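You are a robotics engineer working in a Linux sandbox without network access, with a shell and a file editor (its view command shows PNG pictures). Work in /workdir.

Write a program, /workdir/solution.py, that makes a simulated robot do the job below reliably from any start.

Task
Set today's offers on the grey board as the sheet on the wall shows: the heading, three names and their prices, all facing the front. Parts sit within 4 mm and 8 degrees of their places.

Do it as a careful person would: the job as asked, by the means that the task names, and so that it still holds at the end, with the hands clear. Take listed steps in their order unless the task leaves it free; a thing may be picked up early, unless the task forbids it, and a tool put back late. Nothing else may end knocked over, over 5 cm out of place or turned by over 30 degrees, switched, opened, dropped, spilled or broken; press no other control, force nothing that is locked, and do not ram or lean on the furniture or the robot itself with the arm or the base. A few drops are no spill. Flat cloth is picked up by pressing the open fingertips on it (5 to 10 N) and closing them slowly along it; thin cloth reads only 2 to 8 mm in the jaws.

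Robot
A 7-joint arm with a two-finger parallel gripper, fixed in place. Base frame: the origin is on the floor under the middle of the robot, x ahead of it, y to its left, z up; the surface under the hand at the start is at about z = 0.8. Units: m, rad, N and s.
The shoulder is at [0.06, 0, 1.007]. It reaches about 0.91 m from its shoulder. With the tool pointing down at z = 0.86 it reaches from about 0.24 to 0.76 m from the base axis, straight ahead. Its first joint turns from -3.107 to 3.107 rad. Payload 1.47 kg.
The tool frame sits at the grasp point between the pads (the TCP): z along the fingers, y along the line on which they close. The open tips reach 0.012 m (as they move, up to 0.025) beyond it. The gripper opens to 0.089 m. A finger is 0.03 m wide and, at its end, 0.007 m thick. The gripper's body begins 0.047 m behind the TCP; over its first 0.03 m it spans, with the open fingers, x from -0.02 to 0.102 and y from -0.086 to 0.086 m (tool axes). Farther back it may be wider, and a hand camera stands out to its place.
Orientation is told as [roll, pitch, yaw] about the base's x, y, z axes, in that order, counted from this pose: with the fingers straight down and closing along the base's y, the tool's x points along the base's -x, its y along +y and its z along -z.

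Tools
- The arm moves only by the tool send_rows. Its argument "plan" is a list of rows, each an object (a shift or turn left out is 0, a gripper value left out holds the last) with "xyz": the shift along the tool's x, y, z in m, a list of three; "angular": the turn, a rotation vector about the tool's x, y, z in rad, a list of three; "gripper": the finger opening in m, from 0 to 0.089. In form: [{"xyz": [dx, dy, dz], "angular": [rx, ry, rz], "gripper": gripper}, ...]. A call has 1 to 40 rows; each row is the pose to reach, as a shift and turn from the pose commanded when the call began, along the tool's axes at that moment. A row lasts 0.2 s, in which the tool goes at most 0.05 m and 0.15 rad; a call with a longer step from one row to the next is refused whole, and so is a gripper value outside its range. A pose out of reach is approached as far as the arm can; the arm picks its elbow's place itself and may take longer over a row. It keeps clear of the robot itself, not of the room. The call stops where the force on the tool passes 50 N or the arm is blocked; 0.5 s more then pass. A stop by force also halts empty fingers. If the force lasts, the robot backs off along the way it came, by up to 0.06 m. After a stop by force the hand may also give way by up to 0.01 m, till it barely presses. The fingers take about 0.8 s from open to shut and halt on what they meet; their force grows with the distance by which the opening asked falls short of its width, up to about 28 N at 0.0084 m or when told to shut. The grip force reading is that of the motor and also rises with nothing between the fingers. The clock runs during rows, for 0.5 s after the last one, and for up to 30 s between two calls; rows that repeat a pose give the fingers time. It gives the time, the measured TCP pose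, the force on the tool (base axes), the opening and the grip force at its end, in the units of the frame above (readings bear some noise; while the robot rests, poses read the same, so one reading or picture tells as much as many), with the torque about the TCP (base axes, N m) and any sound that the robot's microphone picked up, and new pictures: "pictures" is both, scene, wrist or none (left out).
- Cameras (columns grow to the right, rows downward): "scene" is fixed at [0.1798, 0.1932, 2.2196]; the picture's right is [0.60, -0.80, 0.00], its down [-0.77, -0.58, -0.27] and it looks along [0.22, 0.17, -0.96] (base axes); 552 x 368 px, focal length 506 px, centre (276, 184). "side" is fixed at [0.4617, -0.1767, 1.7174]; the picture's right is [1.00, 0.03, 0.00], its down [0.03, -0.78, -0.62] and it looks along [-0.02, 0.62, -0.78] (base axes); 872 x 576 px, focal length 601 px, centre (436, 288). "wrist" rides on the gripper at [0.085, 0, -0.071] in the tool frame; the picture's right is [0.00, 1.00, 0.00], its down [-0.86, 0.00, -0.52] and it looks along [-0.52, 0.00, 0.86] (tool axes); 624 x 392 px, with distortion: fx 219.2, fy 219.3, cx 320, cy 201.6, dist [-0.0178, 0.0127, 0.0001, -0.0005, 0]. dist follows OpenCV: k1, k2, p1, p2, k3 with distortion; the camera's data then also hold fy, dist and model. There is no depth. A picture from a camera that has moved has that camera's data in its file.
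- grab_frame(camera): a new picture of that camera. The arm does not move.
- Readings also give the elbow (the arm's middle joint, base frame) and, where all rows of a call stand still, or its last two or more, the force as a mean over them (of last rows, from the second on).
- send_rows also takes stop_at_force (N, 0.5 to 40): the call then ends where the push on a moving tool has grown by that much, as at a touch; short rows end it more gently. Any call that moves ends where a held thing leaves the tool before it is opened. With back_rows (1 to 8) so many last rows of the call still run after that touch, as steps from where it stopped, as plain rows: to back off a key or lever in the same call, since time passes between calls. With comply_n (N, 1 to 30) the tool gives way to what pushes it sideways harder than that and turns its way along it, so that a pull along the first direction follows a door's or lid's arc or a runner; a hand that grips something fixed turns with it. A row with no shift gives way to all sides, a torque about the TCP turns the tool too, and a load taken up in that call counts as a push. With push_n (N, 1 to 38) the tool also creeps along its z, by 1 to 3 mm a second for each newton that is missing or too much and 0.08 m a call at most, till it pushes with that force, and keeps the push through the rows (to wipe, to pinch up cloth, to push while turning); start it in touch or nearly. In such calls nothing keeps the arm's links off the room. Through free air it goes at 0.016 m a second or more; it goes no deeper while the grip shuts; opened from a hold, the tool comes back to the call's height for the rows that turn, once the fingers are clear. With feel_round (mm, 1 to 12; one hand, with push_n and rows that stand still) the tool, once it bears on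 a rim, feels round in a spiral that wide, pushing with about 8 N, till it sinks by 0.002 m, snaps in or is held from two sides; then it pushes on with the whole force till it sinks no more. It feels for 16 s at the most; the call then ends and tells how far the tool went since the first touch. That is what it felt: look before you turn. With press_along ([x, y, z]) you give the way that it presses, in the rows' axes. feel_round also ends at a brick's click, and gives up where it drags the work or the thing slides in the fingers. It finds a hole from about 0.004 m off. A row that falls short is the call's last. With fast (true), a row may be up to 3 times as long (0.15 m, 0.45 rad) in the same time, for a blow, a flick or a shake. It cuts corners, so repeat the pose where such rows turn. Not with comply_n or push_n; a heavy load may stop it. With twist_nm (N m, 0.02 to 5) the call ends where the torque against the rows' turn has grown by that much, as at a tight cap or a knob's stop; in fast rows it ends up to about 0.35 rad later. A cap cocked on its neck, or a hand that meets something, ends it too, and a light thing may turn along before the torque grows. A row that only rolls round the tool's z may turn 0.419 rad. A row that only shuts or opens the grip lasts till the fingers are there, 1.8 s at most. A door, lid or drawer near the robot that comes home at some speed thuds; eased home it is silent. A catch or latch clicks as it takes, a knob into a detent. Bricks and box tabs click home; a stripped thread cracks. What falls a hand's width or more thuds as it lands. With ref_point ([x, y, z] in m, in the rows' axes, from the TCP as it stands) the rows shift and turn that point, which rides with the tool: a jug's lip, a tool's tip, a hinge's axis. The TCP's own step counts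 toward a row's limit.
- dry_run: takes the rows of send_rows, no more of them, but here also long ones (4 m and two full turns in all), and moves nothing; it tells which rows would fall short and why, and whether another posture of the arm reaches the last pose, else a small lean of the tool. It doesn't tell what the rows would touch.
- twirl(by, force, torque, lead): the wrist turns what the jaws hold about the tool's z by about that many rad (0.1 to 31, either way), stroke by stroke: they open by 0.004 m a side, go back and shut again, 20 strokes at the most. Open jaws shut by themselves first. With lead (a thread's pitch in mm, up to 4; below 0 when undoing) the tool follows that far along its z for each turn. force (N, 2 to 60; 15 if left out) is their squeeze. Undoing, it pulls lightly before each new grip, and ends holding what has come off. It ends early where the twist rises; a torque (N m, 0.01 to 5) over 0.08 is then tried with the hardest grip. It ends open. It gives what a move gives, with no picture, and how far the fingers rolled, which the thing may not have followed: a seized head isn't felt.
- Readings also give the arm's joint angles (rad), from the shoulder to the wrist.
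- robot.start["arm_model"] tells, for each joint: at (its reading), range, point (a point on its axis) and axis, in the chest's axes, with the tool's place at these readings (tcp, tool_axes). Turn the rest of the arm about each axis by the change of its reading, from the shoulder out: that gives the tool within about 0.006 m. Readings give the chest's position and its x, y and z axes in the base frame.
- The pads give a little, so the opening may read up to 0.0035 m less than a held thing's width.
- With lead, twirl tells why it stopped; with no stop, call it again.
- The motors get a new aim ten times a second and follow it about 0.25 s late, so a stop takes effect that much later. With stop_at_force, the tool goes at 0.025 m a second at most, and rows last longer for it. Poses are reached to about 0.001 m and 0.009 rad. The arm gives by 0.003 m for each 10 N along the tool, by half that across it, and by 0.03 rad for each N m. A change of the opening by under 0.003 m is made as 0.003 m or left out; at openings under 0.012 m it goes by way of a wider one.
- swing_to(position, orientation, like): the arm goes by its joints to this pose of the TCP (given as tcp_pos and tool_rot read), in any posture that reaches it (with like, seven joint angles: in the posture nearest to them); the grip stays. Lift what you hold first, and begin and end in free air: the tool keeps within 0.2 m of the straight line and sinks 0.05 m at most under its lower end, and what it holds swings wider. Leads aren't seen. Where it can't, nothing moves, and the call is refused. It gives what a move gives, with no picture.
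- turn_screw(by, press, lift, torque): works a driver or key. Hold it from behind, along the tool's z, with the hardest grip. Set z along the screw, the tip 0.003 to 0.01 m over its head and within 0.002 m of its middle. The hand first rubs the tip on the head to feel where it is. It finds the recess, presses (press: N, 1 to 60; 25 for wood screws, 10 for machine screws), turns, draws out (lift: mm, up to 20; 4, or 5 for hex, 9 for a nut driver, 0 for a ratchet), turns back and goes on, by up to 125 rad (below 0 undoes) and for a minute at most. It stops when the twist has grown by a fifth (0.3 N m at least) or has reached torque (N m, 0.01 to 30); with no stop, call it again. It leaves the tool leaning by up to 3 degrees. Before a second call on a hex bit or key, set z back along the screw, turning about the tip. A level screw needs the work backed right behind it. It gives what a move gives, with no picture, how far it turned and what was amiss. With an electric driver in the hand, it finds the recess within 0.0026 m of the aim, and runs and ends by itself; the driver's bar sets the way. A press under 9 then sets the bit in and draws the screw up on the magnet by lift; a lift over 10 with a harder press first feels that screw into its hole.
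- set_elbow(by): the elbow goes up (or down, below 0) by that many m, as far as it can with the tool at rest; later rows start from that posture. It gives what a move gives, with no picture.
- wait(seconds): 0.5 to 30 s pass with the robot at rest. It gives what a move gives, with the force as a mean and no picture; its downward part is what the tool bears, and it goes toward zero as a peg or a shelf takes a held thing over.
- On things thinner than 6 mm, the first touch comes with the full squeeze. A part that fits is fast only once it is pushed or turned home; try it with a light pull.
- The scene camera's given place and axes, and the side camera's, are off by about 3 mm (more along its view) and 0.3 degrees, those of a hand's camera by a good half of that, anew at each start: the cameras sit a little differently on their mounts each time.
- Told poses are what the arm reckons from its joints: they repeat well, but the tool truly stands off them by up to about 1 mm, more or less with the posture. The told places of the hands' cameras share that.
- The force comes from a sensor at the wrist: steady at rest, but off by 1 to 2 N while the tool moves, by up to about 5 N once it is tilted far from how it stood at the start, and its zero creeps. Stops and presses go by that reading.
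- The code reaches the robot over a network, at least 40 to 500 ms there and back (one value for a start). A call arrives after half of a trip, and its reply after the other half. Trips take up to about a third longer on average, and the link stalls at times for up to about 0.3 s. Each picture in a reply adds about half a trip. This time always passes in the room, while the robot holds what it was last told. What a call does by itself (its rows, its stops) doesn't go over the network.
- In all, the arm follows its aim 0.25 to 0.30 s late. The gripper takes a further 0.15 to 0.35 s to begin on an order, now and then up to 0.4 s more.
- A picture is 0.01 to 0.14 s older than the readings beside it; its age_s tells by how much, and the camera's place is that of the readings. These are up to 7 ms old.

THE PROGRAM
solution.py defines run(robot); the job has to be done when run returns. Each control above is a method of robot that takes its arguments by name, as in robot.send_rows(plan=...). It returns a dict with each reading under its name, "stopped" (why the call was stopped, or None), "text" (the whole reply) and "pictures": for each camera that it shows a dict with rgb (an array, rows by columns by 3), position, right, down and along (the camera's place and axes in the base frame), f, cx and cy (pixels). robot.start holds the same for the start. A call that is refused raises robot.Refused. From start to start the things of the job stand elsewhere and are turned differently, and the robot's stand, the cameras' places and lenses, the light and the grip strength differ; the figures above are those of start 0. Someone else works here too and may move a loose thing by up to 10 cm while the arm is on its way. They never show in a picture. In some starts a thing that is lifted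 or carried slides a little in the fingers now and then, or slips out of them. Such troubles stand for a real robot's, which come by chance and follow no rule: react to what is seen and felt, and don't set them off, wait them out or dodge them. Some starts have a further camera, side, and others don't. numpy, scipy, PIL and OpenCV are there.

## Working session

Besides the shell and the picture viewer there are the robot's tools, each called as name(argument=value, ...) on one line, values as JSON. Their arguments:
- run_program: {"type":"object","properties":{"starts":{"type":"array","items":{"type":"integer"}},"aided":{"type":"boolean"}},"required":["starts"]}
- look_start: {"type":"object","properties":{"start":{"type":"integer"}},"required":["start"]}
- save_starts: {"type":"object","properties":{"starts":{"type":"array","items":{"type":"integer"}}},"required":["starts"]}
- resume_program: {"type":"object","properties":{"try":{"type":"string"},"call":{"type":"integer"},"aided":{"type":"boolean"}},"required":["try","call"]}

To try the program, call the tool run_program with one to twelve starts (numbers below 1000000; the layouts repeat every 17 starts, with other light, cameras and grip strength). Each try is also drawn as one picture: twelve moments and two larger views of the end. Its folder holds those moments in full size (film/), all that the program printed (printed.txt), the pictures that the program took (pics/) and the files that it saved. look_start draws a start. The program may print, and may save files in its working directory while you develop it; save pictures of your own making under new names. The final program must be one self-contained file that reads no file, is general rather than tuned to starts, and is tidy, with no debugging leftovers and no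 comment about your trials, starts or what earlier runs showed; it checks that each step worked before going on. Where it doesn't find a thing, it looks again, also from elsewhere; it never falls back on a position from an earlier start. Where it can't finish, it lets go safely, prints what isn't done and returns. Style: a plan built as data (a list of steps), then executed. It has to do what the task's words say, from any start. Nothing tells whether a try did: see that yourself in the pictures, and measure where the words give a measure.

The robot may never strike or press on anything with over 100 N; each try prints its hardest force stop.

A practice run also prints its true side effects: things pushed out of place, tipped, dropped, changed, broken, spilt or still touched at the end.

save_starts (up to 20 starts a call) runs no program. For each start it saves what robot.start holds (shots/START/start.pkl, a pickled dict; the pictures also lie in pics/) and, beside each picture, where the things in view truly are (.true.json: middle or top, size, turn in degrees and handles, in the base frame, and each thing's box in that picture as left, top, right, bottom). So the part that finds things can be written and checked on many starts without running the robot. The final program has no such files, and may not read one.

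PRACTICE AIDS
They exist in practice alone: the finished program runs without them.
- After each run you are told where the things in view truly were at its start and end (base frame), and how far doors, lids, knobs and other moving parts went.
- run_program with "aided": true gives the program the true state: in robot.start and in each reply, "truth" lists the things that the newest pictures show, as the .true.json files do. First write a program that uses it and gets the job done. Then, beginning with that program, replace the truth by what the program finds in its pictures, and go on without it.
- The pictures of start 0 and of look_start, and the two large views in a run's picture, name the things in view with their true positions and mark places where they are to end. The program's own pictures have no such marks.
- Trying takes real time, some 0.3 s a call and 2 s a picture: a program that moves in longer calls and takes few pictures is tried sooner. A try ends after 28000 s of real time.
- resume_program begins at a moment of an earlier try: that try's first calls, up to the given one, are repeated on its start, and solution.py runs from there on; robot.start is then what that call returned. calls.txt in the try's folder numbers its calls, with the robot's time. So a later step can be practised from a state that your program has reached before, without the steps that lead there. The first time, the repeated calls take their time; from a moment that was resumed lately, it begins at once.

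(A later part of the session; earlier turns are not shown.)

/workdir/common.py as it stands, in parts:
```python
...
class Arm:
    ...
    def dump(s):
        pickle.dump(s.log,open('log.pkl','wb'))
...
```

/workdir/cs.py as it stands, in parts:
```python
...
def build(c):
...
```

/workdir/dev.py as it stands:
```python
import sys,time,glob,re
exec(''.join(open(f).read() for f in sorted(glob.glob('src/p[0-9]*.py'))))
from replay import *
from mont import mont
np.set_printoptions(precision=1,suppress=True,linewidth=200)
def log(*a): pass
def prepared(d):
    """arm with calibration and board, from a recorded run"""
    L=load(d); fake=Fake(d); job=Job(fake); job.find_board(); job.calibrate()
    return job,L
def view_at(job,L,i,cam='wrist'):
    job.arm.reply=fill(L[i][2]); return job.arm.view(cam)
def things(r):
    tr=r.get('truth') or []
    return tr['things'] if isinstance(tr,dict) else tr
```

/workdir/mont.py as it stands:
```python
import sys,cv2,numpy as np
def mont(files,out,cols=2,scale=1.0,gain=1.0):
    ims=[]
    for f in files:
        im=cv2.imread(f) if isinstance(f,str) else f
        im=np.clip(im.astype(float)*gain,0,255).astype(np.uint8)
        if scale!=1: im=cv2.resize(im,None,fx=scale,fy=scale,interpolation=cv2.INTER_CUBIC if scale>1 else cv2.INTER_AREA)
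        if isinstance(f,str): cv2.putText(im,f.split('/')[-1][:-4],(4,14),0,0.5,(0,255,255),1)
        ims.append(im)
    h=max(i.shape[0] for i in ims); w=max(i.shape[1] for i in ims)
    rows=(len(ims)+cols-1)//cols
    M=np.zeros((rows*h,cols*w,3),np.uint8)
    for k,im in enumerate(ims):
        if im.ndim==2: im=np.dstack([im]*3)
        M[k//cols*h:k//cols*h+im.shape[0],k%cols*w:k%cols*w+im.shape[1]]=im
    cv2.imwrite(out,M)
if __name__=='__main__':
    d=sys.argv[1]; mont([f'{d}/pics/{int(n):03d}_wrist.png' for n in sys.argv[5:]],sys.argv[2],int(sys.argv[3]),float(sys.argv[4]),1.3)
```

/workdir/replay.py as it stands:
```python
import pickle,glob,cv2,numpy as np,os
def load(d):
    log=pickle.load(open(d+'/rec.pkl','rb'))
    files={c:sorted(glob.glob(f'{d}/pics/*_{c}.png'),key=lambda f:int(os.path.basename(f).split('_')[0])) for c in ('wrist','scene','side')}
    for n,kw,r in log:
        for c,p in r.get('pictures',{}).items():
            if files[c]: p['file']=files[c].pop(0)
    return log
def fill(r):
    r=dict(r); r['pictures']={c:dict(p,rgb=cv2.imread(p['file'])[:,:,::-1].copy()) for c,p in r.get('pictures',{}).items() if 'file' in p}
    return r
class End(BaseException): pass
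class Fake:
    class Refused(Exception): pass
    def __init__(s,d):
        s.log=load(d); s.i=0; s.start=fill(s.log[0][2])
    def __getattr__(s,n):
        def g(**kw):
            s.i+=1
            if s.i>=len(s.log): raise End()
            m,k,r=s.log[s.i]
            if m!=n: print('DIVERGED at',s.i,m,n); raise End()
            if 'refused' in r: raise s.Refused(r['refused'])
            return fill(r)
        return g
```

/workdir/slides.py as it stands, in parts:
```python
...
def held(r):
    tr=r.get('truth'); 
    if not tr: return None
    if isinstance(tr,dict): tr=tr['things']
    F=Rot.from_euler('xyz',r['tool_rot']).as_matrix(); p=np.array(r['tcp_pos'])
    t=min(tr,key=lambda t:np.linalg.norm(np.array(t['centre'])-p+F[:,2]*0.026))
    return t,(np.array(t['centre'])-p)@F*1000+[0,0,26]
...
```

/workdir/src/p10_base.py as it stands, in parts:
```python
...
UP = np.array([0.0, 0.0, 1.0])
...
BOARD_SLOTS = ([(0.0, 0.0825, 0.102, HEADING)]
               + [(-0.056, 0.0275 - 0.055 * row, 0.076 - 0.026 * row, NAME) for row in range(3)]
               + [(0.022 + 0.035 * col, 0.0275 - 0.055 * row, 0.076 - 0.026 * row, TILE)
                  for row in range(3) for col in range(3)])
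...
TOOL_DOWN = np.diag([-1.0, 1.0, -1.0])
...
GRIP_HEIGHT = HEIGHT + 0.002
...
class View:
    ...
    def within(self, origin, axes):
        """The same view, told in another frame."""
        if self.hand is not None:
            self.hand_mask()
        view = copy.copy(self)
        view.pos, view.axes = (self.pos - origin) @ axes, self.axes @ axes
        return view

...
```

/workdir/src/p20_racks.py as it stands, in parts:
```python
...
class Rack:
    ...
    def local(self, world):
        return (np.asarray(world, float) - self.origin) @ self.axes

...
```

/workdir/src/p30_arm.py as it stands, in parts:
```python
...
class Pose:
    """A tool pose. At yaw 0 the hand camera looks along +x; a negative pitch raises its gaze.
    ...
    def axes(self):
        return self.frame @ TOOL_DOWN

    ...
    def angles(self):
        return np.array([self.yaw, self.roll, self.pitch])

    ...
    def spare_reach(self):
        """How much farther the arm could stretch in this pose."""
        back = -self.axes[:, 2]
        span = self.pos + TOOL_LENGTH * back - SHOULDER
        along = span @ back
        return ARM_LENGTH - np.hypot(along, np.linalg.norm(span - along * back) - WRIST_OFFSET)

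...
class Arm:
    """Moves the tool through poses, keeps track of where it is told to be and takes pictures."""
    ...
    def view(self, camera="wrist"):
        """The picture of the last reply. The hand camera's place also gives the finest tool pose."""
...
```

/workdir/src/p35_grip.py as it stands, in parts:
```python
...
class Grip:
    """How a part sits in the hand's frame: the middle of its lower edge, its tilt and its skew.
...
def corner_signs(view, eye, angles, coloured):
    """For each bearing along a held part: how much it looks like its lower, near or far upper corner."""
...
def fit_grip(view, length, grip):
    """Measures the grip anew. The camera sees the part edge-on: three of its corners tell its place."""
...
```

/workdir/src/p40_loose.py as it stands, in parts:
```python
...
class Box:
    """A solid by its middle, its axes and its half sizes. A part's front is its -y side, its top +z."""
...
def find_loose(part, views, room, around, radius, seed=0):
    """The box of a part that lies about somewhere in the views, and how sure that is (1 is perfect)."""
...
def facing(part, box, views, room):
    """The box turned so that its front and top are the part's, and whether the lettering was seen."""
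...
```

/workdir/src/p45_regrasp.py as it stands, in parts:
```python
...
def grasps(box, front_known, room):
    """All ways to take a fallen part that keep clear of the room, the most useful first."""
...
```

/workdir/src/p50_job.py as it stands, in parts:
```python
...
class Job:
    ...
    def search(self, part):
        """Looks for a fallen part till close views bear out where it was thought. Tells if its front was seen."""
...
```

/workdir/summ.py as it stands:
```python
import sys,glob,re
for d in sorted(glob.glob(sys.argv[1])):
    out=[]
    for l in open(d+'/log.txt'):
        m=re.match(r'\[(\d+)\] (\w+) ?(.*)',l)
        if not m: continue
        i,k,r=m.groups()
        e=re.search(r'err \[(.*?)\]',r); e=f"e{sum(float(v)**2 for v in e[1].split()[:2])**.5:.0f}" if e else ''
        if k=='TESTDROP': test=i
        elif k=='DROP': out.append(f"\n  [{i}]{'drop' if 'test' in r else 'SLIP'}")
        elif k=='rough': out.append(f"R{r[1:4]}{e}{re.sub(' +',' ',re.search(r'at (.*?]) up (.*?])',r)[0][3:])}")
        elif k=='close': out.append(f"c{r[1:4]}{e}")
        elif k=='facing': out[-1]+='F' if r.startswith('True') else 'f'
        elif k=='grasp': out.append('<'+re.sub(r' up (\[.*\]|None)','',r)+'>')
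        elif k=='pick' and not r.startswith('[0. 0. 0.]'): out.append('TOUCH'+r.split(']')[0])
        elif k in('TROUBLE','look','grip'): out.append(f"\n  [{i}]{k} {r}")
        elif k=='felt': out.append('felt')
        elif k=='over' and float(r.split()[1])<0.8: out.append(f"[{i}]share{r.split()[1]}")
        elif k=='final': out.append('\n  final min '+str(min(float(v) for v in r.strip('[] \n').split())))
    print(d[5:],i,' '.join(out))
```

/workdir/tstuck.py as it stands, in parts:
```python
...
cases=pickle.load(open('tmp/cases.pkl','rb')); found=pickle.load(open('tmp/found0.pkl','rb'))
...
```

```bash
cd /workdir && sed -n 1,200p runs/014_start107/log.txt | cut -c1-150 | awk -F'[][]' '$2>=45 && $2<=58'; cat pic.py; python3 - <<'EOF'
import pickle,numpy as np
L=pickle.load(open('runs/014_start107/rec.pkl','rb'))
for i in range(52,60):
    n,kw,r=L[i]; print(i,n,len(kw.get('plan',[])),{k:v for k,v in kw.items() if k!='plan'},r.get('stopped'),r.get('tcp_pos'),r.get('opening'),r.get('ft_force'),r.get('wrist_torque'))
EOF
python3 pic.py runs/014_start107 56 62 68 74
```

```text
[46] over 2 0.992 [0.021 0.052 0.007] grip [ 0.6  -0.2   0.05] [-0.296 -0.014  0.036]
[47] depth 12.111 [0.1, 0.0, 0.0]
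[50] hover 3 0.910 [-0.767 -0.135  0.008]
[56] over 3 1.000 [ 0.117  0.16  -0.005] grip [-0.733 -0.11  -2.85 ] [-0.057  0.02  -0.048]
[57] depth -16.992 [0.4, 0.1, 0.4]
[58] depth 2 -16.288 [2.1, 1.5, -0.9]
import sys,cv2,numpy as np
from replay import load
from mont import mont
d=sys.argv[1]; L=load('runs/'+d); ims=[]
for a in sys.argv[2:]:
    i=int(a)
    p=L[i][2]['pictures'].get('wrist')
    if not p: print('none at',i); continue
    im=cv2.imread(p['file']); cv2.putText(im,a,(4,14),0,0.5,(0,255,255),1); ims.append(im)
mont(ims,'tmp/a.png',2)
52 send_rows 1 {'pictures': 'none'} None [0.3066, 0.4987, 0.8554] 0.0079 [0.1, -0.3, -0.3] [-0.03, 0.0, -0.01]
53 send_rows 4 {'pictures': 'none'} None [0.3068, 0.4976, 0.9198] 0.0079 [0.2, 0.5, -1.0] [-0.07, 0.03, 0.0]
54 send_rows 8 {'pictures': 'none'} None [0.3718, 0.237, 0.9554] 0.0079 [0.2, 0.6, -0.7] [-0.1, 0.03, 0.0]
55 send_rows 3 {'pictures': 'wrist', 'stop_at_force': 4} stopped in row 2: the force on the tool changed by as much as was asked; the commanded pose now lies on the row's line, as far along as the tool got [0.3713, 0.2377, 0.8932] 0.0079 [-0.1, 0.3, 0.4] [-0.08, 0.01, -0.01]
56 send_rows 3 {'pictures': 'wrist'} None [0.3716, 0.2376, 0.9012] 0.0079 [0.2, 0.0, -1.0] [-0.01, 0.03, 0.0]
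57 send_rows 15 {'pictures': 'none', 'stop_at_force': 5} stopped in row 5: the force on the tool changed by as much as was asked; the commanded pose now lies on the row's line, as far along as the tool got [0.3718, 0.2361, 0.8929] 0.0079 [0.4, 0.1, 0.4] [-0.02, 0.02, 0.01]
58 send_rows 16 {'pictures': 'none', 'stop_at_force': 7} stopped in row 4: the force on the tool changed by as much as was asked; the commanded pose now lies on the row's line, as far along as the tool got [0.3719, 0.2376, 0.8922] 0.0079 [2.1, 1.5, -0.9] [0.08, -0.1, -0.05]
59 send_rows 3 {'push_n': 8, 'feel_round': 3, 'pictures': 'none'} None [0.3704, 0.2373, 0.8858] 0.0079 [-1.5, 0.9, 6.9] [-0.25, -0.12, -0.09]Traceback (most recent call last):
  File "/workdir/pic.py", line 4, in <module>
    d=sys.argv[1]; L=load('runs/'+d); ims=[]
                     ~~~~^^^^^^^^^^^
  File "/workdir/replay.py", line 3, in load
    log=pickle.load(open(d+'/rec.pkl','rb'))
                    ~~~~^^^^^^^^^^^^^^^^^^^
FileNotFoundError: [Errno 2] No such file or directory: 'runs/runs/014_start107/rec.pkl'
```

```bash
cd /workdir && python3 pic.py 014_start107 55 56 62 68 74 95; python3 -c "
import pickle
L=pickle.load(open('runs/014_start107/rec.pkl','rb'))
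print(L[55][2]['text']); print(L[57][2]['text'])"
```

```text
time_s: 165.5
tcp_pos: [0.3713, 0.2377, 0.8932]
tool_rot: [-0.002, 0.002, -0.787]
ft_force: [-0.1, 0.3, 0.4]
wrist_torque: [-0.08, 0.01, -0.01]
opening: 0.0079
grip_force: 27.7
joint angles: [0.382, -0.164, 0.265, 2.44, 0.058, 0.862, -1.749]
elbow: [0.057, 0.0141, 1.304]
joints allow a turn about the tool's z of: [4.887, -1.222]
chest position: [0.0001, -0.0, 1.007]
chest axes: [[1.0, 0.0, 0.0], [0.0, 1.0, 0.0], [0.0, 0.0, 1.0]]
stopped in row 2: the force on the tool changed by as much as was asked; the commanded pose now lies on the row's line, as far along as the tool got
time_s: 169.2
tcp_pos: [0.3718, 0.2361, 0.8929]
tool_rot: [0.0, 0.002, -0.787]
ft_force: [0.4, 0.1, 0.4]
wrist_torque: [-0.02, 0.02, 0.01]
opening: 0.0079
grip_force: 27.9
joint angles: [0.38, -0.166, 0.264, 2.442, 0.059, 0.862, -1.752]
elbow: [0.0561, 0.013, 1.3041]
joints allow a turn about the tool's z of: [5.236, -1.222]
chest position: [0.0001, -0.0, 1.007]
chest axes: [[1.0, 0.0, 0.0], [0.0, 1.0, 0.0], [0.0, 0.0, 1.0]]
stopped in row 5: the force on the tool changed by as much as was asked; the commanded pose now lies on the row's line, as far along as the tool got
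```

View /workdir/tmp/a.png

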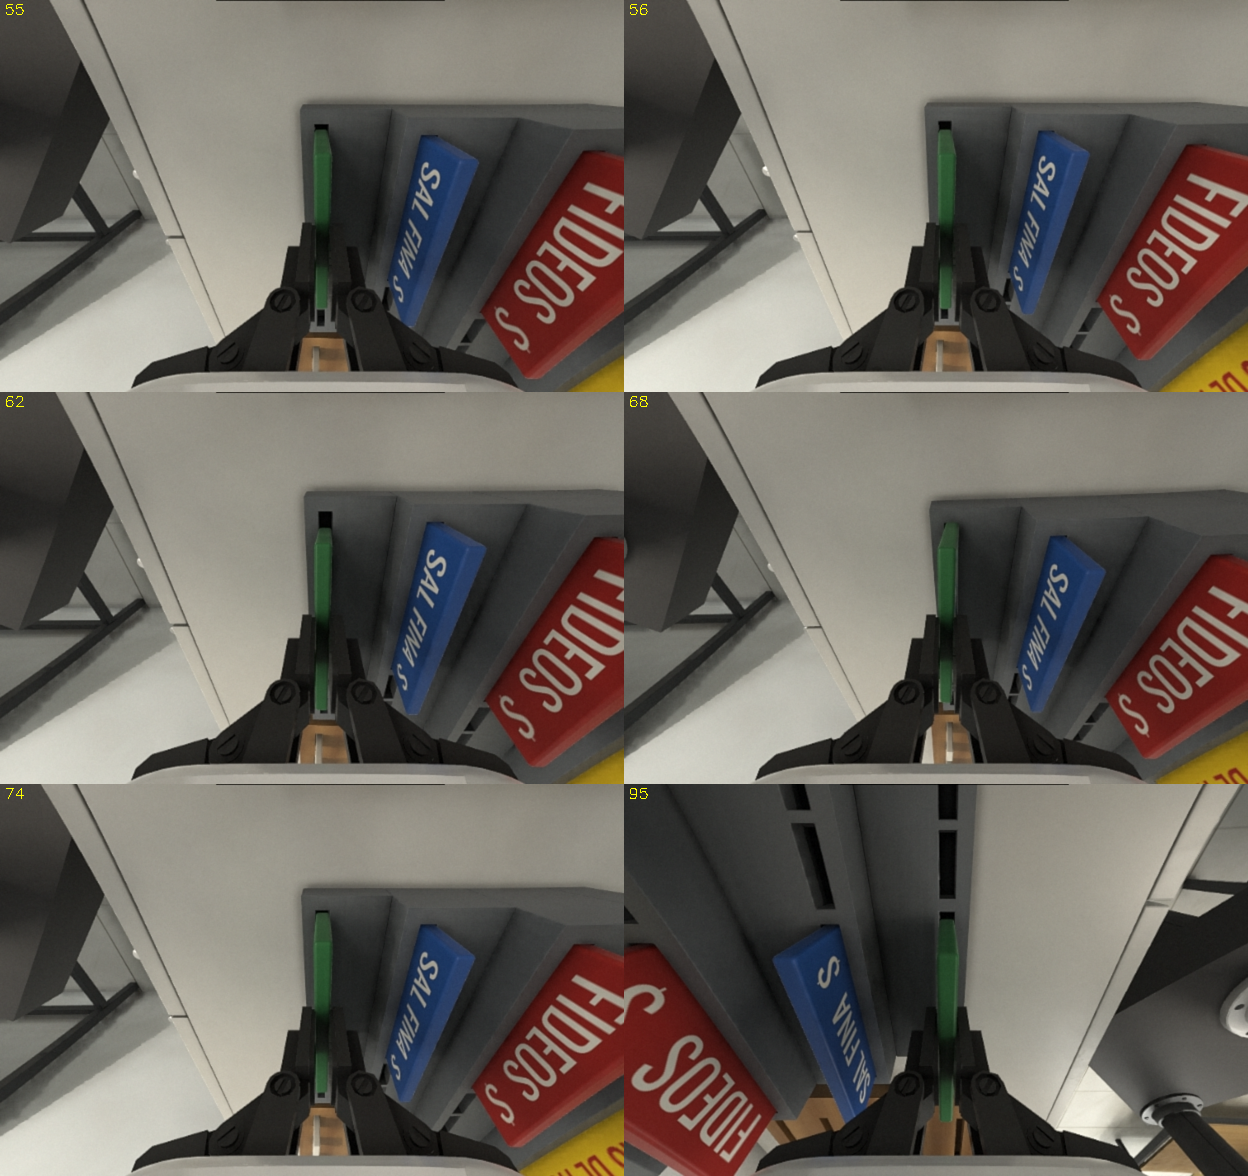

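```bash
cd /workdir && cat replay.py | head -50; cat slides.py; cat cs.py | head -50
```

```text
import pickle,glob,cv2,numpy as np,os
def load(d):
    log=pickle.load(open(d+'/rec.pkl','rb'))
    files={c:sorted(glob.glob(f'{d}/pics/*_{c}.png'),key=lambda f:int(os.path.basename(f).split('_')[0])) for c in ('wrist','scene','side')}
    for n,kw,r in log:
        for c,p in r.get('pictures',{}).items():
            if files[c]: p['file']=files[c].pop(0)
    return log
def fill(r):
    r=dict(r); r['pictures']={c:dict(p,rgb=cv2.imread(p['file'])[:,:,::-1].copy()) for c,p in r.get('pictures',{}).items() if 'file' in p}
    return r
class End(BaseException): pass
class Fake:
    class Refused(Exception): pass
    def __init__(s,d):
        s.log=load(d); s.i=0; s.start=fill(s.log[0][2])
    def __getattr__(s,n):
        def g(**kw):
            s.i+=1
            if s.i>=len(s.log): raise End()
            m,k,r=s.log[s.i]
            if m!=n: print('DIVERGED at',s.i,m,n); raise End()
            if 'refused' in r: raise s.Refused(r['refused'])
            return fill(r)
        return g
import sys,numpy as np
from replay import *
from scipy.spatial.transform import Rotation as Rot
np.set_printoptions(precision=1,suppress=True,linewidth=200)
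def held(r):
    tr=r.get('truth'); 
    if not tr: return None
    if isinstance(tr,dict): tr=tr['things']
    F=Rot.from_euler('xyz',r['tool_rot']).as_matrix(); p=np.array(r['tcp_pos'])
    t=min(tr,key=lambda t:np.linalg.norm(np.array(t['centre'])-p+F[:,2]*0.026))
    return t,(np.array(t['centre'])-p)@F*1000+[0,0,26]
if __name__=='__main__':
  for d in sys.argv[1:]:
    log=load(d); print(d)
    for i,(n,k,r) in enumerate(log):
        if 'wrist' in r.get('pictures',{}) and r['opening']<0.012:
            h=held(r)
            if h and (np.abs(h[1]).max()>1.8 or h[0]['tilt']>0): print(' ',i,h[0]['name'],h[1],h[0]['tilt'],r['opening'],round(r['tcp_pos'][2],3))
from dev import *
import pickle
from tloc import overlay
def cases(pattern):
    for d in sorted(glob.glob(pattern)):
        try: C=pickle.load(open(d+'/cases.pkl','rb'))
        except Exception: continue
        L=load(d)
        for c in C:
            c['name']=f"{d.split('/')[1].replace('_start','.')}/{c['calls'][-1]}"; c['L']=L; yield c
def build(c):
    views=[]
    for i,g in zip(c['calls'],c['geo']):
        v=View(fill(c['L'][i][2])['pictures']['wrist']); v.__dict__.update(g); views.append(v)
    board=Rack(**c['board']); holders=[Rack(**h) for h in c['holders']]
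    room=Room(board,holders,c['wall'],[Box(*b) for b in c['loose']])
    part=Part(c['length'],c['face'],None,0)
    known=[r.rim(s)+0.012*UP for r in [board]+holders for s in r.parts]+[b[0] for b in c['loose']]
    truth=None
    for i in c['calls']:
        for t in things(c['L'][i][2]):
            if abs(max(t['size'])-max(part.length,HEIGHT))<0.003 and min(np.linalg.norm(k-t['centre']) for k in known)>0.007: truth=t
    return views,room,part,truth
```

```bash
cd /workdir && cat dev.py && cat > gripset.py <<'EOF'
# builds the set of 'over' pictures from recorded runs
from dev import *
import re, pickle
from replay import *
from slides import held
def gripset(pattern):
    for d in sorted(glob.glob(pattern)):
        try: T=open(d+'/log.txt').read(); L=load(d)
        except Exception: continue
        m=re.search(r'cal .*\[(.*?)\]\s*\n',T)
        if not m: continue
        err=np.array([float(v) for v in m[1].split()])/1000
        if len(err)!=6: continue
        class R: start=fill(L[0][2])
        arm=Arm(R); overs={int(a):(int(b),c) for a,b,c in re.findall(r'\[(\d+)\] over (\d+) .*grip \[(.*?)\]',T)}
        last=None
        for i,(n,k,r) in enumerate(L):
            if 'wrist' not in r.get('pictures',{}): continue
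            if len(arm.mounts)>=12 and i not in overs: continue
            arm.reply=fill(r); arm.camera_error=err; v=arm.view()
            if i in overs:
                slot,g=overs[i]; first=slot!=last; last=slot
                h=held(r)
                yield dict(name=f'{d[5:]}/{i}',view=v,length=BOARD_SLOTS[slot][3],first=first,old=np.array([float(x) for x in g.split()]),truth=h and h[1],tilt=h and h[0]['tilt'])
if __name__=='__main__':
    for c in gripset(sys.argv[1]):
        g=fit_grip(c['view'],c['length'],Grip(-GRIP_HEIGHT*UP,False)); o=(g.offset+GRIP_HEIGHT*UP)*1000
        big=np.abs(o).max()>2.5 or np.abs(o-c['old']).max()>0.7 or (c['truth'] is not None and np.abs(c['truth']).max()>2.5)
        if big: print(c['name'],c['first'],c['length'],'new',np.round(o,1),round(np.degrees(g.tilt),1),'old',np.round(c['old'],1),'true',c['truth'],c['tilt'])
EOF
ls runs | sed 's/_.*//' | uniq -c | tr '\n' ' '; time python3 gripset.py 'runs/0*'
```

```text
import sys,time,glob,re
exec(''.join(open(f).read() for f in sorted(glob.glob('src/p[0-9]*.py'))))
from replay import *
from mont import mont
np.set_printoptions(precision=1,suppress=True,linewidth=200)
def log(*a): pass
def prepared(d):
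    """arm with calibration and board, from a recorded run"""
    L=load(d); fake=Fake(d); job=Job(fake); job.find_board(); job.calibrate()
    return job,L
def view_at(job,L,i,cam='wrist'):
    job.arm.reply=fill(L[i][2]); return job.arm.view(cam)
def things(r):
    tr=r.get('truth') or []
    return tr['things'] if isinstance(tr,dict) else tr
      1 002       1 003       1 004       1 005       3 006       1 007       6 008      12 009      12 010       1 011       3 012       5 013      12 014 009_start12/100 True 0.03 new [ 0.6 -0.1 -2.8] 0.1 old [ 0.6 -0.1 -2.8] true [ 1.4  0.4 -2.1] 0
009_start15/49 True 0.11 new [-0.1  0.3 -3.1] 0.2 old [-0.1  0.3 -3.1] true [-0.6 -0.8 -2.4] 0
009_start16/114 False 0.03 new [1.  0.1 0.6] -0.0 old [2.1 0.1 0.1] true [ 1.2 -0.   0.7] 0
009_start16/120 False 0.03 new [ 0.9 -0.7  0.5] 0.0 old [ 2.  -0.6  0.1] true [ 0.4 -0.2  0.9] 0
009_start16/126 False 0.03 new [0.7 0.5 1. ] -0.1 old [2.2 0.3 0.3] true [0.5 0.3 1.2] 1
009_start16/163 False 0.03 new [-2.4 -0.6  0.6] 1.5 old [-6.9 -0.8  7.5] true [ 0.6  0.2 -0.2] 1
009_start16/169 False 0.03 new [-0.9  0.4  0.4] 0.3 old [-2.3  0.6  1.9] true [ 0.7 -0.3 -0.1] 0
009_start16/175 False 0.03 new [-0.2  0.3  0.2] 0.0 old [-1.5  0.4  1.7] true [ 0.4 -0.   0.2] 0
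009_start16/225 False 0.03 new [ 0.7 -0.5  0.1] 0.3 old [-7.6  1.1  7.5] true [ 0.9  0.4 -0.1] 1
009_start7/42 True 0.11 new [ 0.4 -0.5 -3.3] 0.1 old [ 0.4 -0.5 -3.3] true [-0.3  0.3 -3.6] 0
009_start7/70 True 0.03 new [-0.  -0.5 -2.7] 0.3 old [-0.  -0.5 -2.6] true [-0.  -0.1 -1.5] 0
009_start8/37 True 0.11 new [ 1.5  0.3 -0.1] 0.0 old [ 1.5  0.3 -0.1] true [ 2.6  0.4 -1. ] 0
010_start0/37 True 0.11 new [0.3 0.4 0.3] -0.5 old [0.3 0.4 0.3] true [-0.6  0.5  2.6] 0
010_start10/55 True 0.11 new [ 0.2  0.3 -0.2] 0.1 old [ 0.2  0.3 -0.2] true [ 0.9 -0.8 -2.5] 0
010_start3/114 True 0.03 new [ 3.9  0.3 -3.8] -0.2 old [ 3.9  0.3 -3.8] true [-2.9  0.7  3.3] 11
010_start8/156 False 0.03 new [-0.1  0.3 -0.1] 0.1 old [-0.8  0.3  0.3] true [-0.6 -0.5  0.4] 0
010_start8/161 False 0.03 new [ 0.   0.6 -0.1] 0.0 old [-0.8  0.6  0.3] true [-0.8  0.1 -0.3] 0
010_start8/167 False 0.03 new [0.1 0.1 0. ] 0.0 old [-0.7 -0.9  0.3] true [-0.5 -0.2  0. ] 0
012_start4/195 True 0.11 new [0.4 0.1 0.1] -0.2 old [0.3 0.1 0.3] true [0.2 0.7 2.5] 0
012_start4/404 True 0.03 new [ 0.1  0.  -4.1] 0.3 old [ 0.1  0.  -4. ] true [-0.7 -0.2 -2. ] 0
012_start4/443 True 0.03 new [10.2 -0.6  0.7] -8.9 old [10.2 -0.6  0.7] true [ 0.3 -0.5  1.7] 0
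012_start4/465 False 0.03 new [10.  -0.7  1. ] -8.5 old [10.  -0.7  1. ] true [0.4 0.3 1.7] 0
013_start2/181 True 0.03 new [-0.1  0.3 -2.6] 0.0 old [-0.1  0.3 -2.6] true [ 1.3 -0.2 -3.9] 1
013_start4/99 True 0.11 new [  1.5   0.1 -12.5] -0.1 old [  1.6   0.1 -12.6] true [  0.9   0.4 -10.8] 0
013_start4/177 True 0.03 new [ 0.1  0.1 -3.5] -0.1 old [ 0.1  0.1 -3.5] true [-1.   0.1 -1.2] 0
013_start8/88 True 0.11 new [  0.    0.3 -11.1] 0.0 old [  0.    0.3 -11.1] true [  0.6   0.4 -10.9] 0
013_start9/40 True 0.11 new [ 0.   0.4 -3.3] -0.1 old [ 0.   0.4 -3.3] true [ 0.4  0.4 -2.7] 0
013_start9/65 True 0.11 new [ 0.6  0.3 -6.7] 0.1 old [ 0.6  0.3 -6.7] true [ 1.4  0.  -5.7] 0
014_start103/128 True 0.03 new [-0.5  0.1 -3.9] -0.3 old [-0.5  0.1 -3.9] true None None
014_start105/73 True 0.03 new [ 0.   0.3 -3.6] 0.0 old [ 0.   0.3 -3.6] true None None
014_start106/40 True 0.11 new [ 0.4 -0.  -2.7] 0.1 old [ 0.4 -0.  -2.8] true None None
014_start107/56 True 0.11 new [-0.7 -0.1 -2.9] -0.1 old [-0.7 -0.1 -2.8] true None None
014_start107/62 False 0.11 new [5.2 0.1 1.8] 10.6 old [ 8.5 -0.1 -2.8] true None None
014_start107/68 False 0.11 new [  3.5   0.2 -19. ] -0.2 old [ 9.  -0.4 -6. ] true None None
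014_start107/74 False 0.11 new [-0.2  0.  -8. ] -0.2 old [ 9.9 -0.2 -6. ] true None None
014_start107/163 True 0.03 new [ 0.1 -0.3 -3.4] 0.4 old [ 0.1 -0.3 -3.4] true None None
014_start108/69 True 0.03 new [ 0.4  0.1 -3.4] -0.1 old [ 0.4  0.1 -3.4] true None None
real	1m42.360s
user	1m37.663s
sys	0m2.833s
```

```bash
cd /workdir && cat > tg2.py <<'EOF'
from gripset import *
import matplotlib; matplotlib.use('Agg')
EOF
cat > tg2.py <<'EOF'
from gripset import *
for c in gripset('runs/014_start107'):
    if c['name'].split('/')[1] in ('56','62','68','74','46'):
        for z in (0,-0.008,-0.019):
            g=fit_grip(c['view'],c['length'],Grip((z-GRIP_HEIGHT)*UP,False)); o=(g.offset+GRIP_HEIGHT*UP)*1000
            print(c['name'],z,np.round(o,1),round(np.degrees(g.tilt),1))
        if c['name'].endswith('56'):
            v=c['view']; v=v.within(v.hand[0],v.hand[1]@TOOL_DOWN); eye=v.pos*[1,0,1]; angles=np.arange(-0.3,1.3,0.001)
            S=corner_signs(v,eye,angles,True)
            for s in S:
                pk=[(round(angles[i],3),round(s[i],2)) for i in range(1,len(s)-1) if s[i]>s[i-1] and s[i]>=s[i+1] and s[i]>0.3]; print([(float(a),float(b)) for a,b in pk])
            for dz in (-0.003,-0.019):
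                print(dz,[round(float(np.arctan2(x-eye[0],eye[2]-(dz-0.05+z))),3) for x,z in ((-0.055,0),(-0.055,0.048),(0.055,0.048))])
EOF
python3 tg2.py
```

```text
014_start107/46 0 [ 0.6 -0.2  0.1] -0.3
014_start107/46 -0.008 [ 0.6 -0.2  0. ] -0.3
014_start107/46 -0.019 [  5.4  -0.6 -18.9] 0.7
014_start107/56 0 [-0.7 -0.1 -2.9] -0.1
014_start107/56 -0.008 [ 0.4 -0.2 -5.1] -3.3
014_start107/56 -0.019 [  2.7  -0.3 -19.8] 0.1
[(-0.169, 0.3700000047683716), (-0.154, 0.6700000166893005), (-0.142, 0.38999998569488525), (-0.116, 1.0099999904632568), (-0.088, 0.8199999928474426), (-0.071, 0.4399999976158142), (-0.048, 0.699999988079071), (-0.034, 0.7099999785423279), (-0.001, 0.949999988079071), (0.047, 0.6299999952316284), (0.088, 0.41999998688697815), (0.113, 0.41999998688697815), (0.13, 0.5299999713897705), (0.153, 0.3199999928474426), (0.171, 0.6800000071525574), (0.226, 2.509999990463257), (0.276, 0.5600000023841858), (0.325, 2.0799999237060547), (0.406, 0.3799999952316284), (0.463, 0.3499999940395355), (0.489, 0.5400000214576721), (0.526, 0.3199999928474426), (0.834, 1.7599999904632568), (0.858, 1.090000033378601), (0.876, 1.3700000047683716), (0.906, 1.2200000286102295), (0.935, 0.9399999976158142), (0.958, 0.8700000047683716), (0.975, 0.3400000035762787), (1.041, 0.3499999940395355), (1.11, 2.200000047683716), (1.183, 2.009999990463257), (1.204, 2.0399999618530273), (1.258, 0.44999998807907104)]
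[(0.248, 0.4099999964237213), (0.325, 0.6899999976158142), (0.584, 0.4399999976158142), (0.633, 1.2400000095367432), (0.857, 0.800000011920929), (0.9, 0.5899999737739563)]
[(-0.184, 0.3199999928474426), (-0.162, 0.3799999952316284), (-0.125, 0.6399999856948853), (-0.107, 0.75), (-0.101, 0.699999988079071), (-0.079, 0.5299999713897705), (-0.057, 0.8500000238418579), (-0.041, 0.4300000071525574), (-0.025, 0.7099999785423279), (-0.012, 0.6499999761581421), (0.017, 0.9800000190734863), (0.034, 0.7599999904632568), (0.064, 0.30000001192092896), (0.104, 0.6299999952316284), (0.143, 0.44999998807907104), (0.182, 0.7200000286102295), (0.294, 0.7599999904632568), (0.342, 0.3499999940395355), (0.353, 0.6299999952316284), (0.39, 0.5600000023841858), (0.426, 0.5299999713897705), (0.444, 0.41999998688697815), (0.451, 0.3400000035762787), (0.476, 0.6700000166893005), (0.508, 0.7200000286102295), (0.539, 0.6299999952316284), (0.568, 0.7300000190734863), (0.584, 0.9100000262260437), (0.597, 0.7300000190734863), (0.623, 1.590000033378601), (0.639, 1.659999966621399), (0.681, 0.6100000143051147), (0.997, 3.1500000953674316), (1.058, 1.0299999713897705), (1.078, 2.6600000858306885), (1.15, 1.9600000381469727), (1.233, 1.5700000524520874), (1.249, 0.699999988079071)]
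-0.003 [0.231, 0.37, 1.082]
-0.019 [0.205, 0.308, 0.996]
014_start107/62 0 [5.2 0.1 1.8] 10.6
014_start107/62 -0.008 [12.5 -0.2 -8.2] 0.2
014_start107/62 -0.019 [  7.7   0.2 -19. ] -6.6
014_start107/68 0 [  3.5   0.2 -19. ] -0.2
014_start107/68 -0.008 [ 0.6  0.1 -8.8] 0.0
014_start107/68 -0.019 [  3.5   0.2 -19. ] -0.2
014_start107/74 0 [-0.2  0.  -8. ] -0.2
014_start107/74 -0.008 [-0.2  0.  -8.1] -0.2
014_start107/74 -0.019 [  2.   -0.2 -19.3] 0.9
```

```bash
cd /workdir && cat ed.py tstuck.py; python3 summ.py 'runs/013_start9'; grep -h "cal \|holder " runs/013_start9/log.txt | cut -c1-150; python3 - <<'EOF'
import pickle,glob
for d in sorted(glob.glob('runs/01[34]*')):
    try: C=pickle.load(open(d+'/cases.pkl','rb'))
    except Exception: continue
    c=C[0]; print(d, round(c['wall'],3), len(C))
EOF
```

```text
def sub(path, old, new, count=1):
    s=open(path).read(); assert old in s, (path, old); open(path,'w').write(s.replace(old,new,count))
def between(path, a, b, new):
    s=open(path).read(); i=s.index(a); j=s.index(b,i); open(path,'w').write(s[:i]+new+s[j:])
from tloc import *
cases=pickle.load(open('tmp/cases.pkl','rb')); found=pickle.load(open('tmp/found0.pkl','rb'))
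for c in cases:
    if c['name'] not in ('16/5','4/9','9/6','8/2'): continue
    views,board,holders,part=unpack(c); room=Room(board,holders,c['wall']); box=Box(*found[c['name']])
    if c['name']=='8/2':
        around=np.mean([v.pos for v in views],0)*[1,1,0]+0.8*UP
        print([round(find_loose(part,views,room,around,0.2,s)[1],2) for s in range(1,6)]); continue
    print(c['name'],board.local(box.centre)*1000,np.degrees(np.arctan2(*(board.axes.T@box.axes[:,0])[1::-1])),'holder',board.local(holders[1].origin)*1000,np.degrees(holders[1].yaw-board.yaw),'parts',list(board.parts),'spare',Pose(box.centre+0.085*UP,0).spare_reach()*1000)
    for sh in (0.02,0.035):
        h=[holders[0],replace(holders[1],origin=holders[1].origin+sh*board.axes[:,0])]
        g=next(grasps(box,True,Room(board,h,c['wall'])),None); print('  shift',sh,g and (g.width,g.margin,np.degrees(g.pose.angles)))
    sr=Pose.spare_reach; Pose.spare_reach=lambda s:1
    g=next(grasps(box,True,room),None); Pose.spare_reach=sr; print('  no reach limit',g and (g.width,g.margin,np.degrees(g.pose.angles),g.pose.spare_reach()*1000))
013_start9 286 
  [49]drop R.53e2[-76 -75 48] up [-0. -0. 1.] c.49e2F <w8 m4 r0 p0> 
  [81]drop R.25e3[133 161 4] up [-0. 1. 0.] c.28e3f c.31e3f c.30e2f 
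  [113]TROUBLE 4 the fallen part lies where the fingers cannot get at it c.29e2f 
  [118]TROUBLE 4 the fallen part lies where the fingers cannot get at it c.28e3f 
  [123]TROUBLE 4 the fallen part lies where the fingers cannot get at it 
  [139]drop R.23e3[133 16 25] up [-0.02 -0.22 0.97] c.34e2F 
  [148]TROUBLE 6 the fallen part lies where the fingers cannot get at it c.35e2F 
  [153]TROUBLE 6 the fallen part lies where the fingers cannot get at it c.34e3F 
  [158]TROUBLE 6 the fallen part lies where the fingers cannot get at it felt felt 
  final min 0.28 c.30e2f c.28e3f c.29e2f 
  [259]TROUBLE 4 the fallen part lies where the fingers cannot get at it c.36e2f 
  [264]TROUBLE 4 the fallen part lies where the fingers cannot get at it c.30e3f 
  [269]TROUBLE 4 the fallen part lies where the fingers cannot get at it c.31e2F 
  [274]TROUBLE 6 the fallen part lies where the fingers cannot get at it c.31e2F 
  [279]TROUBLE 6 the fallen part lies where the fingers cannot get at it c.30e2F 
  [284]TROUBLE 6 the fallen part lies where the fingers cannot get at it 
  final min 0.329
[6] cal 0.988 [0.573 0.364 0.799] -45.035 [-0.952  0.836 -0.23   2.133 -2.396  1.265]
[9] holder -1 [0.963 0.384] [0.368 0.507 0.799] -49.400
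[13] holder 1 [0.311 0.965] [0.727 0.141 0.799] -45.946
runs/013_start16 0.185 37
runs/013_start2 0.185 17
runs/013_start4 0.187 7
runs/013_start8 0.184 14
runs/013_start9 0.185 20
runs/014_start105 0.184 2
runs/014_start107 0.185 4
runs/014_start109 0.185 14
runs/014_start111 0.184 2
```

```bash
cd /workdir && cat > stuckset.py <<'EOF'
from cs import *
out=[]
for pat,names in (('runs/013_start9',('90','148')),('runs/014_start109',('59','241'))):
    for c in cases(pat):
        if c['name'].split('/')[1] in names:
            views,room,part,truth=build(c); part.box=Box(*c['prior']) if c['prior'] else None
            box,m=find_loose(part,views,room,c['around'],c['radius']); box,f=facing(part,box,views,room)
            out.append(dict(name=c['name'],board=c['board'],holders=c['holders'],wall=c['wall'],box=(box.centre,box.axes,box.half),front=f))
            b=room.board
            print(c['name'],b.local(box.centre)*1000,'\n',np.round(b.axes.T@box.axes,2),'holders',[(b.local(h['origin'])*1000,round(np.degrees(h['yaw']-b.yaw))) for h in c['holders']],list(b.parts),'spare',Pose(box.centre+0.03*UP,0).spare_reach()*1000)
            sr=Pose.spare_reach; Pose.spare_reach=lambda s:1
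            g=next(grasps(box,True,room),None); Pose.spare_reach=sr; print('  no reach limit',g and (g.width,g.margin,np.degrees(g.pose.angles),g.pose.spare_reach()*1000))
pickle.dump(out,open('tmp/stuck.pkl','wb'))
EOF
python3 stuckset.py; python3 pic.py 013_start9 145 147 88 90
```

```text
013.9/90 [132.8 162.7   4. ] 
 [[-0.  0. -1.]
 [-1. -0.  0.]
 [-0.  1.  0.]] holders [(array([-246.6,  -43.5,   -0.2]), -4), (array([ 266.1, -135.6,   -0.3]), -1)] [0, 1, 2, 3] spare -96.99780429237536
  no reach limit None
013.9/148 [133.6  16.2  24.3] 
 [[ 0.2 -0.9  0.2]
 [-1.  -0.2  0.1]
 [ 0.  -0.2 -1. ]] holders [(array([-246.6,  -43.5,   -0.2]), -4), (array([ 300.8, -135.5,   -0.3]), 4)] [0, 1, 2, 3, 5] spare 37.9469129471125
  no reach limit (np.float64(0.03), 0.004, array([-210.7,    0.5,  -23.3]), np.float64(-38.3870776391938))
014.109/59 [-279.6  -41.5   21.6] 
 [[-1.  0. -0.]
 [-0. -0.  1.]
 [ 0.  1.  0.]] holders [(array([-282.2,  -18.2,   -0.4]), 3), (array([263.5, -43.2,  -0.5]), -7)] [0] spare 140.0215014749394
  no reach limit None
014.109/241 [-279.5   -7.8   21.7] 
 [[-1.   0.  -0.1]
 [-0.1 -0.   1. ]
 [ 0.   1.   0. ]] holders [(array([-282.6,   15.9,   -0.3]), 3), (array([263.4, -43.6,  -0.4]), -7)] [0, 2, 3, 4, 5, 6, 7, 8, 9, 10, 11, 12] spare 112.21242661604114
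  no reach limit None
```

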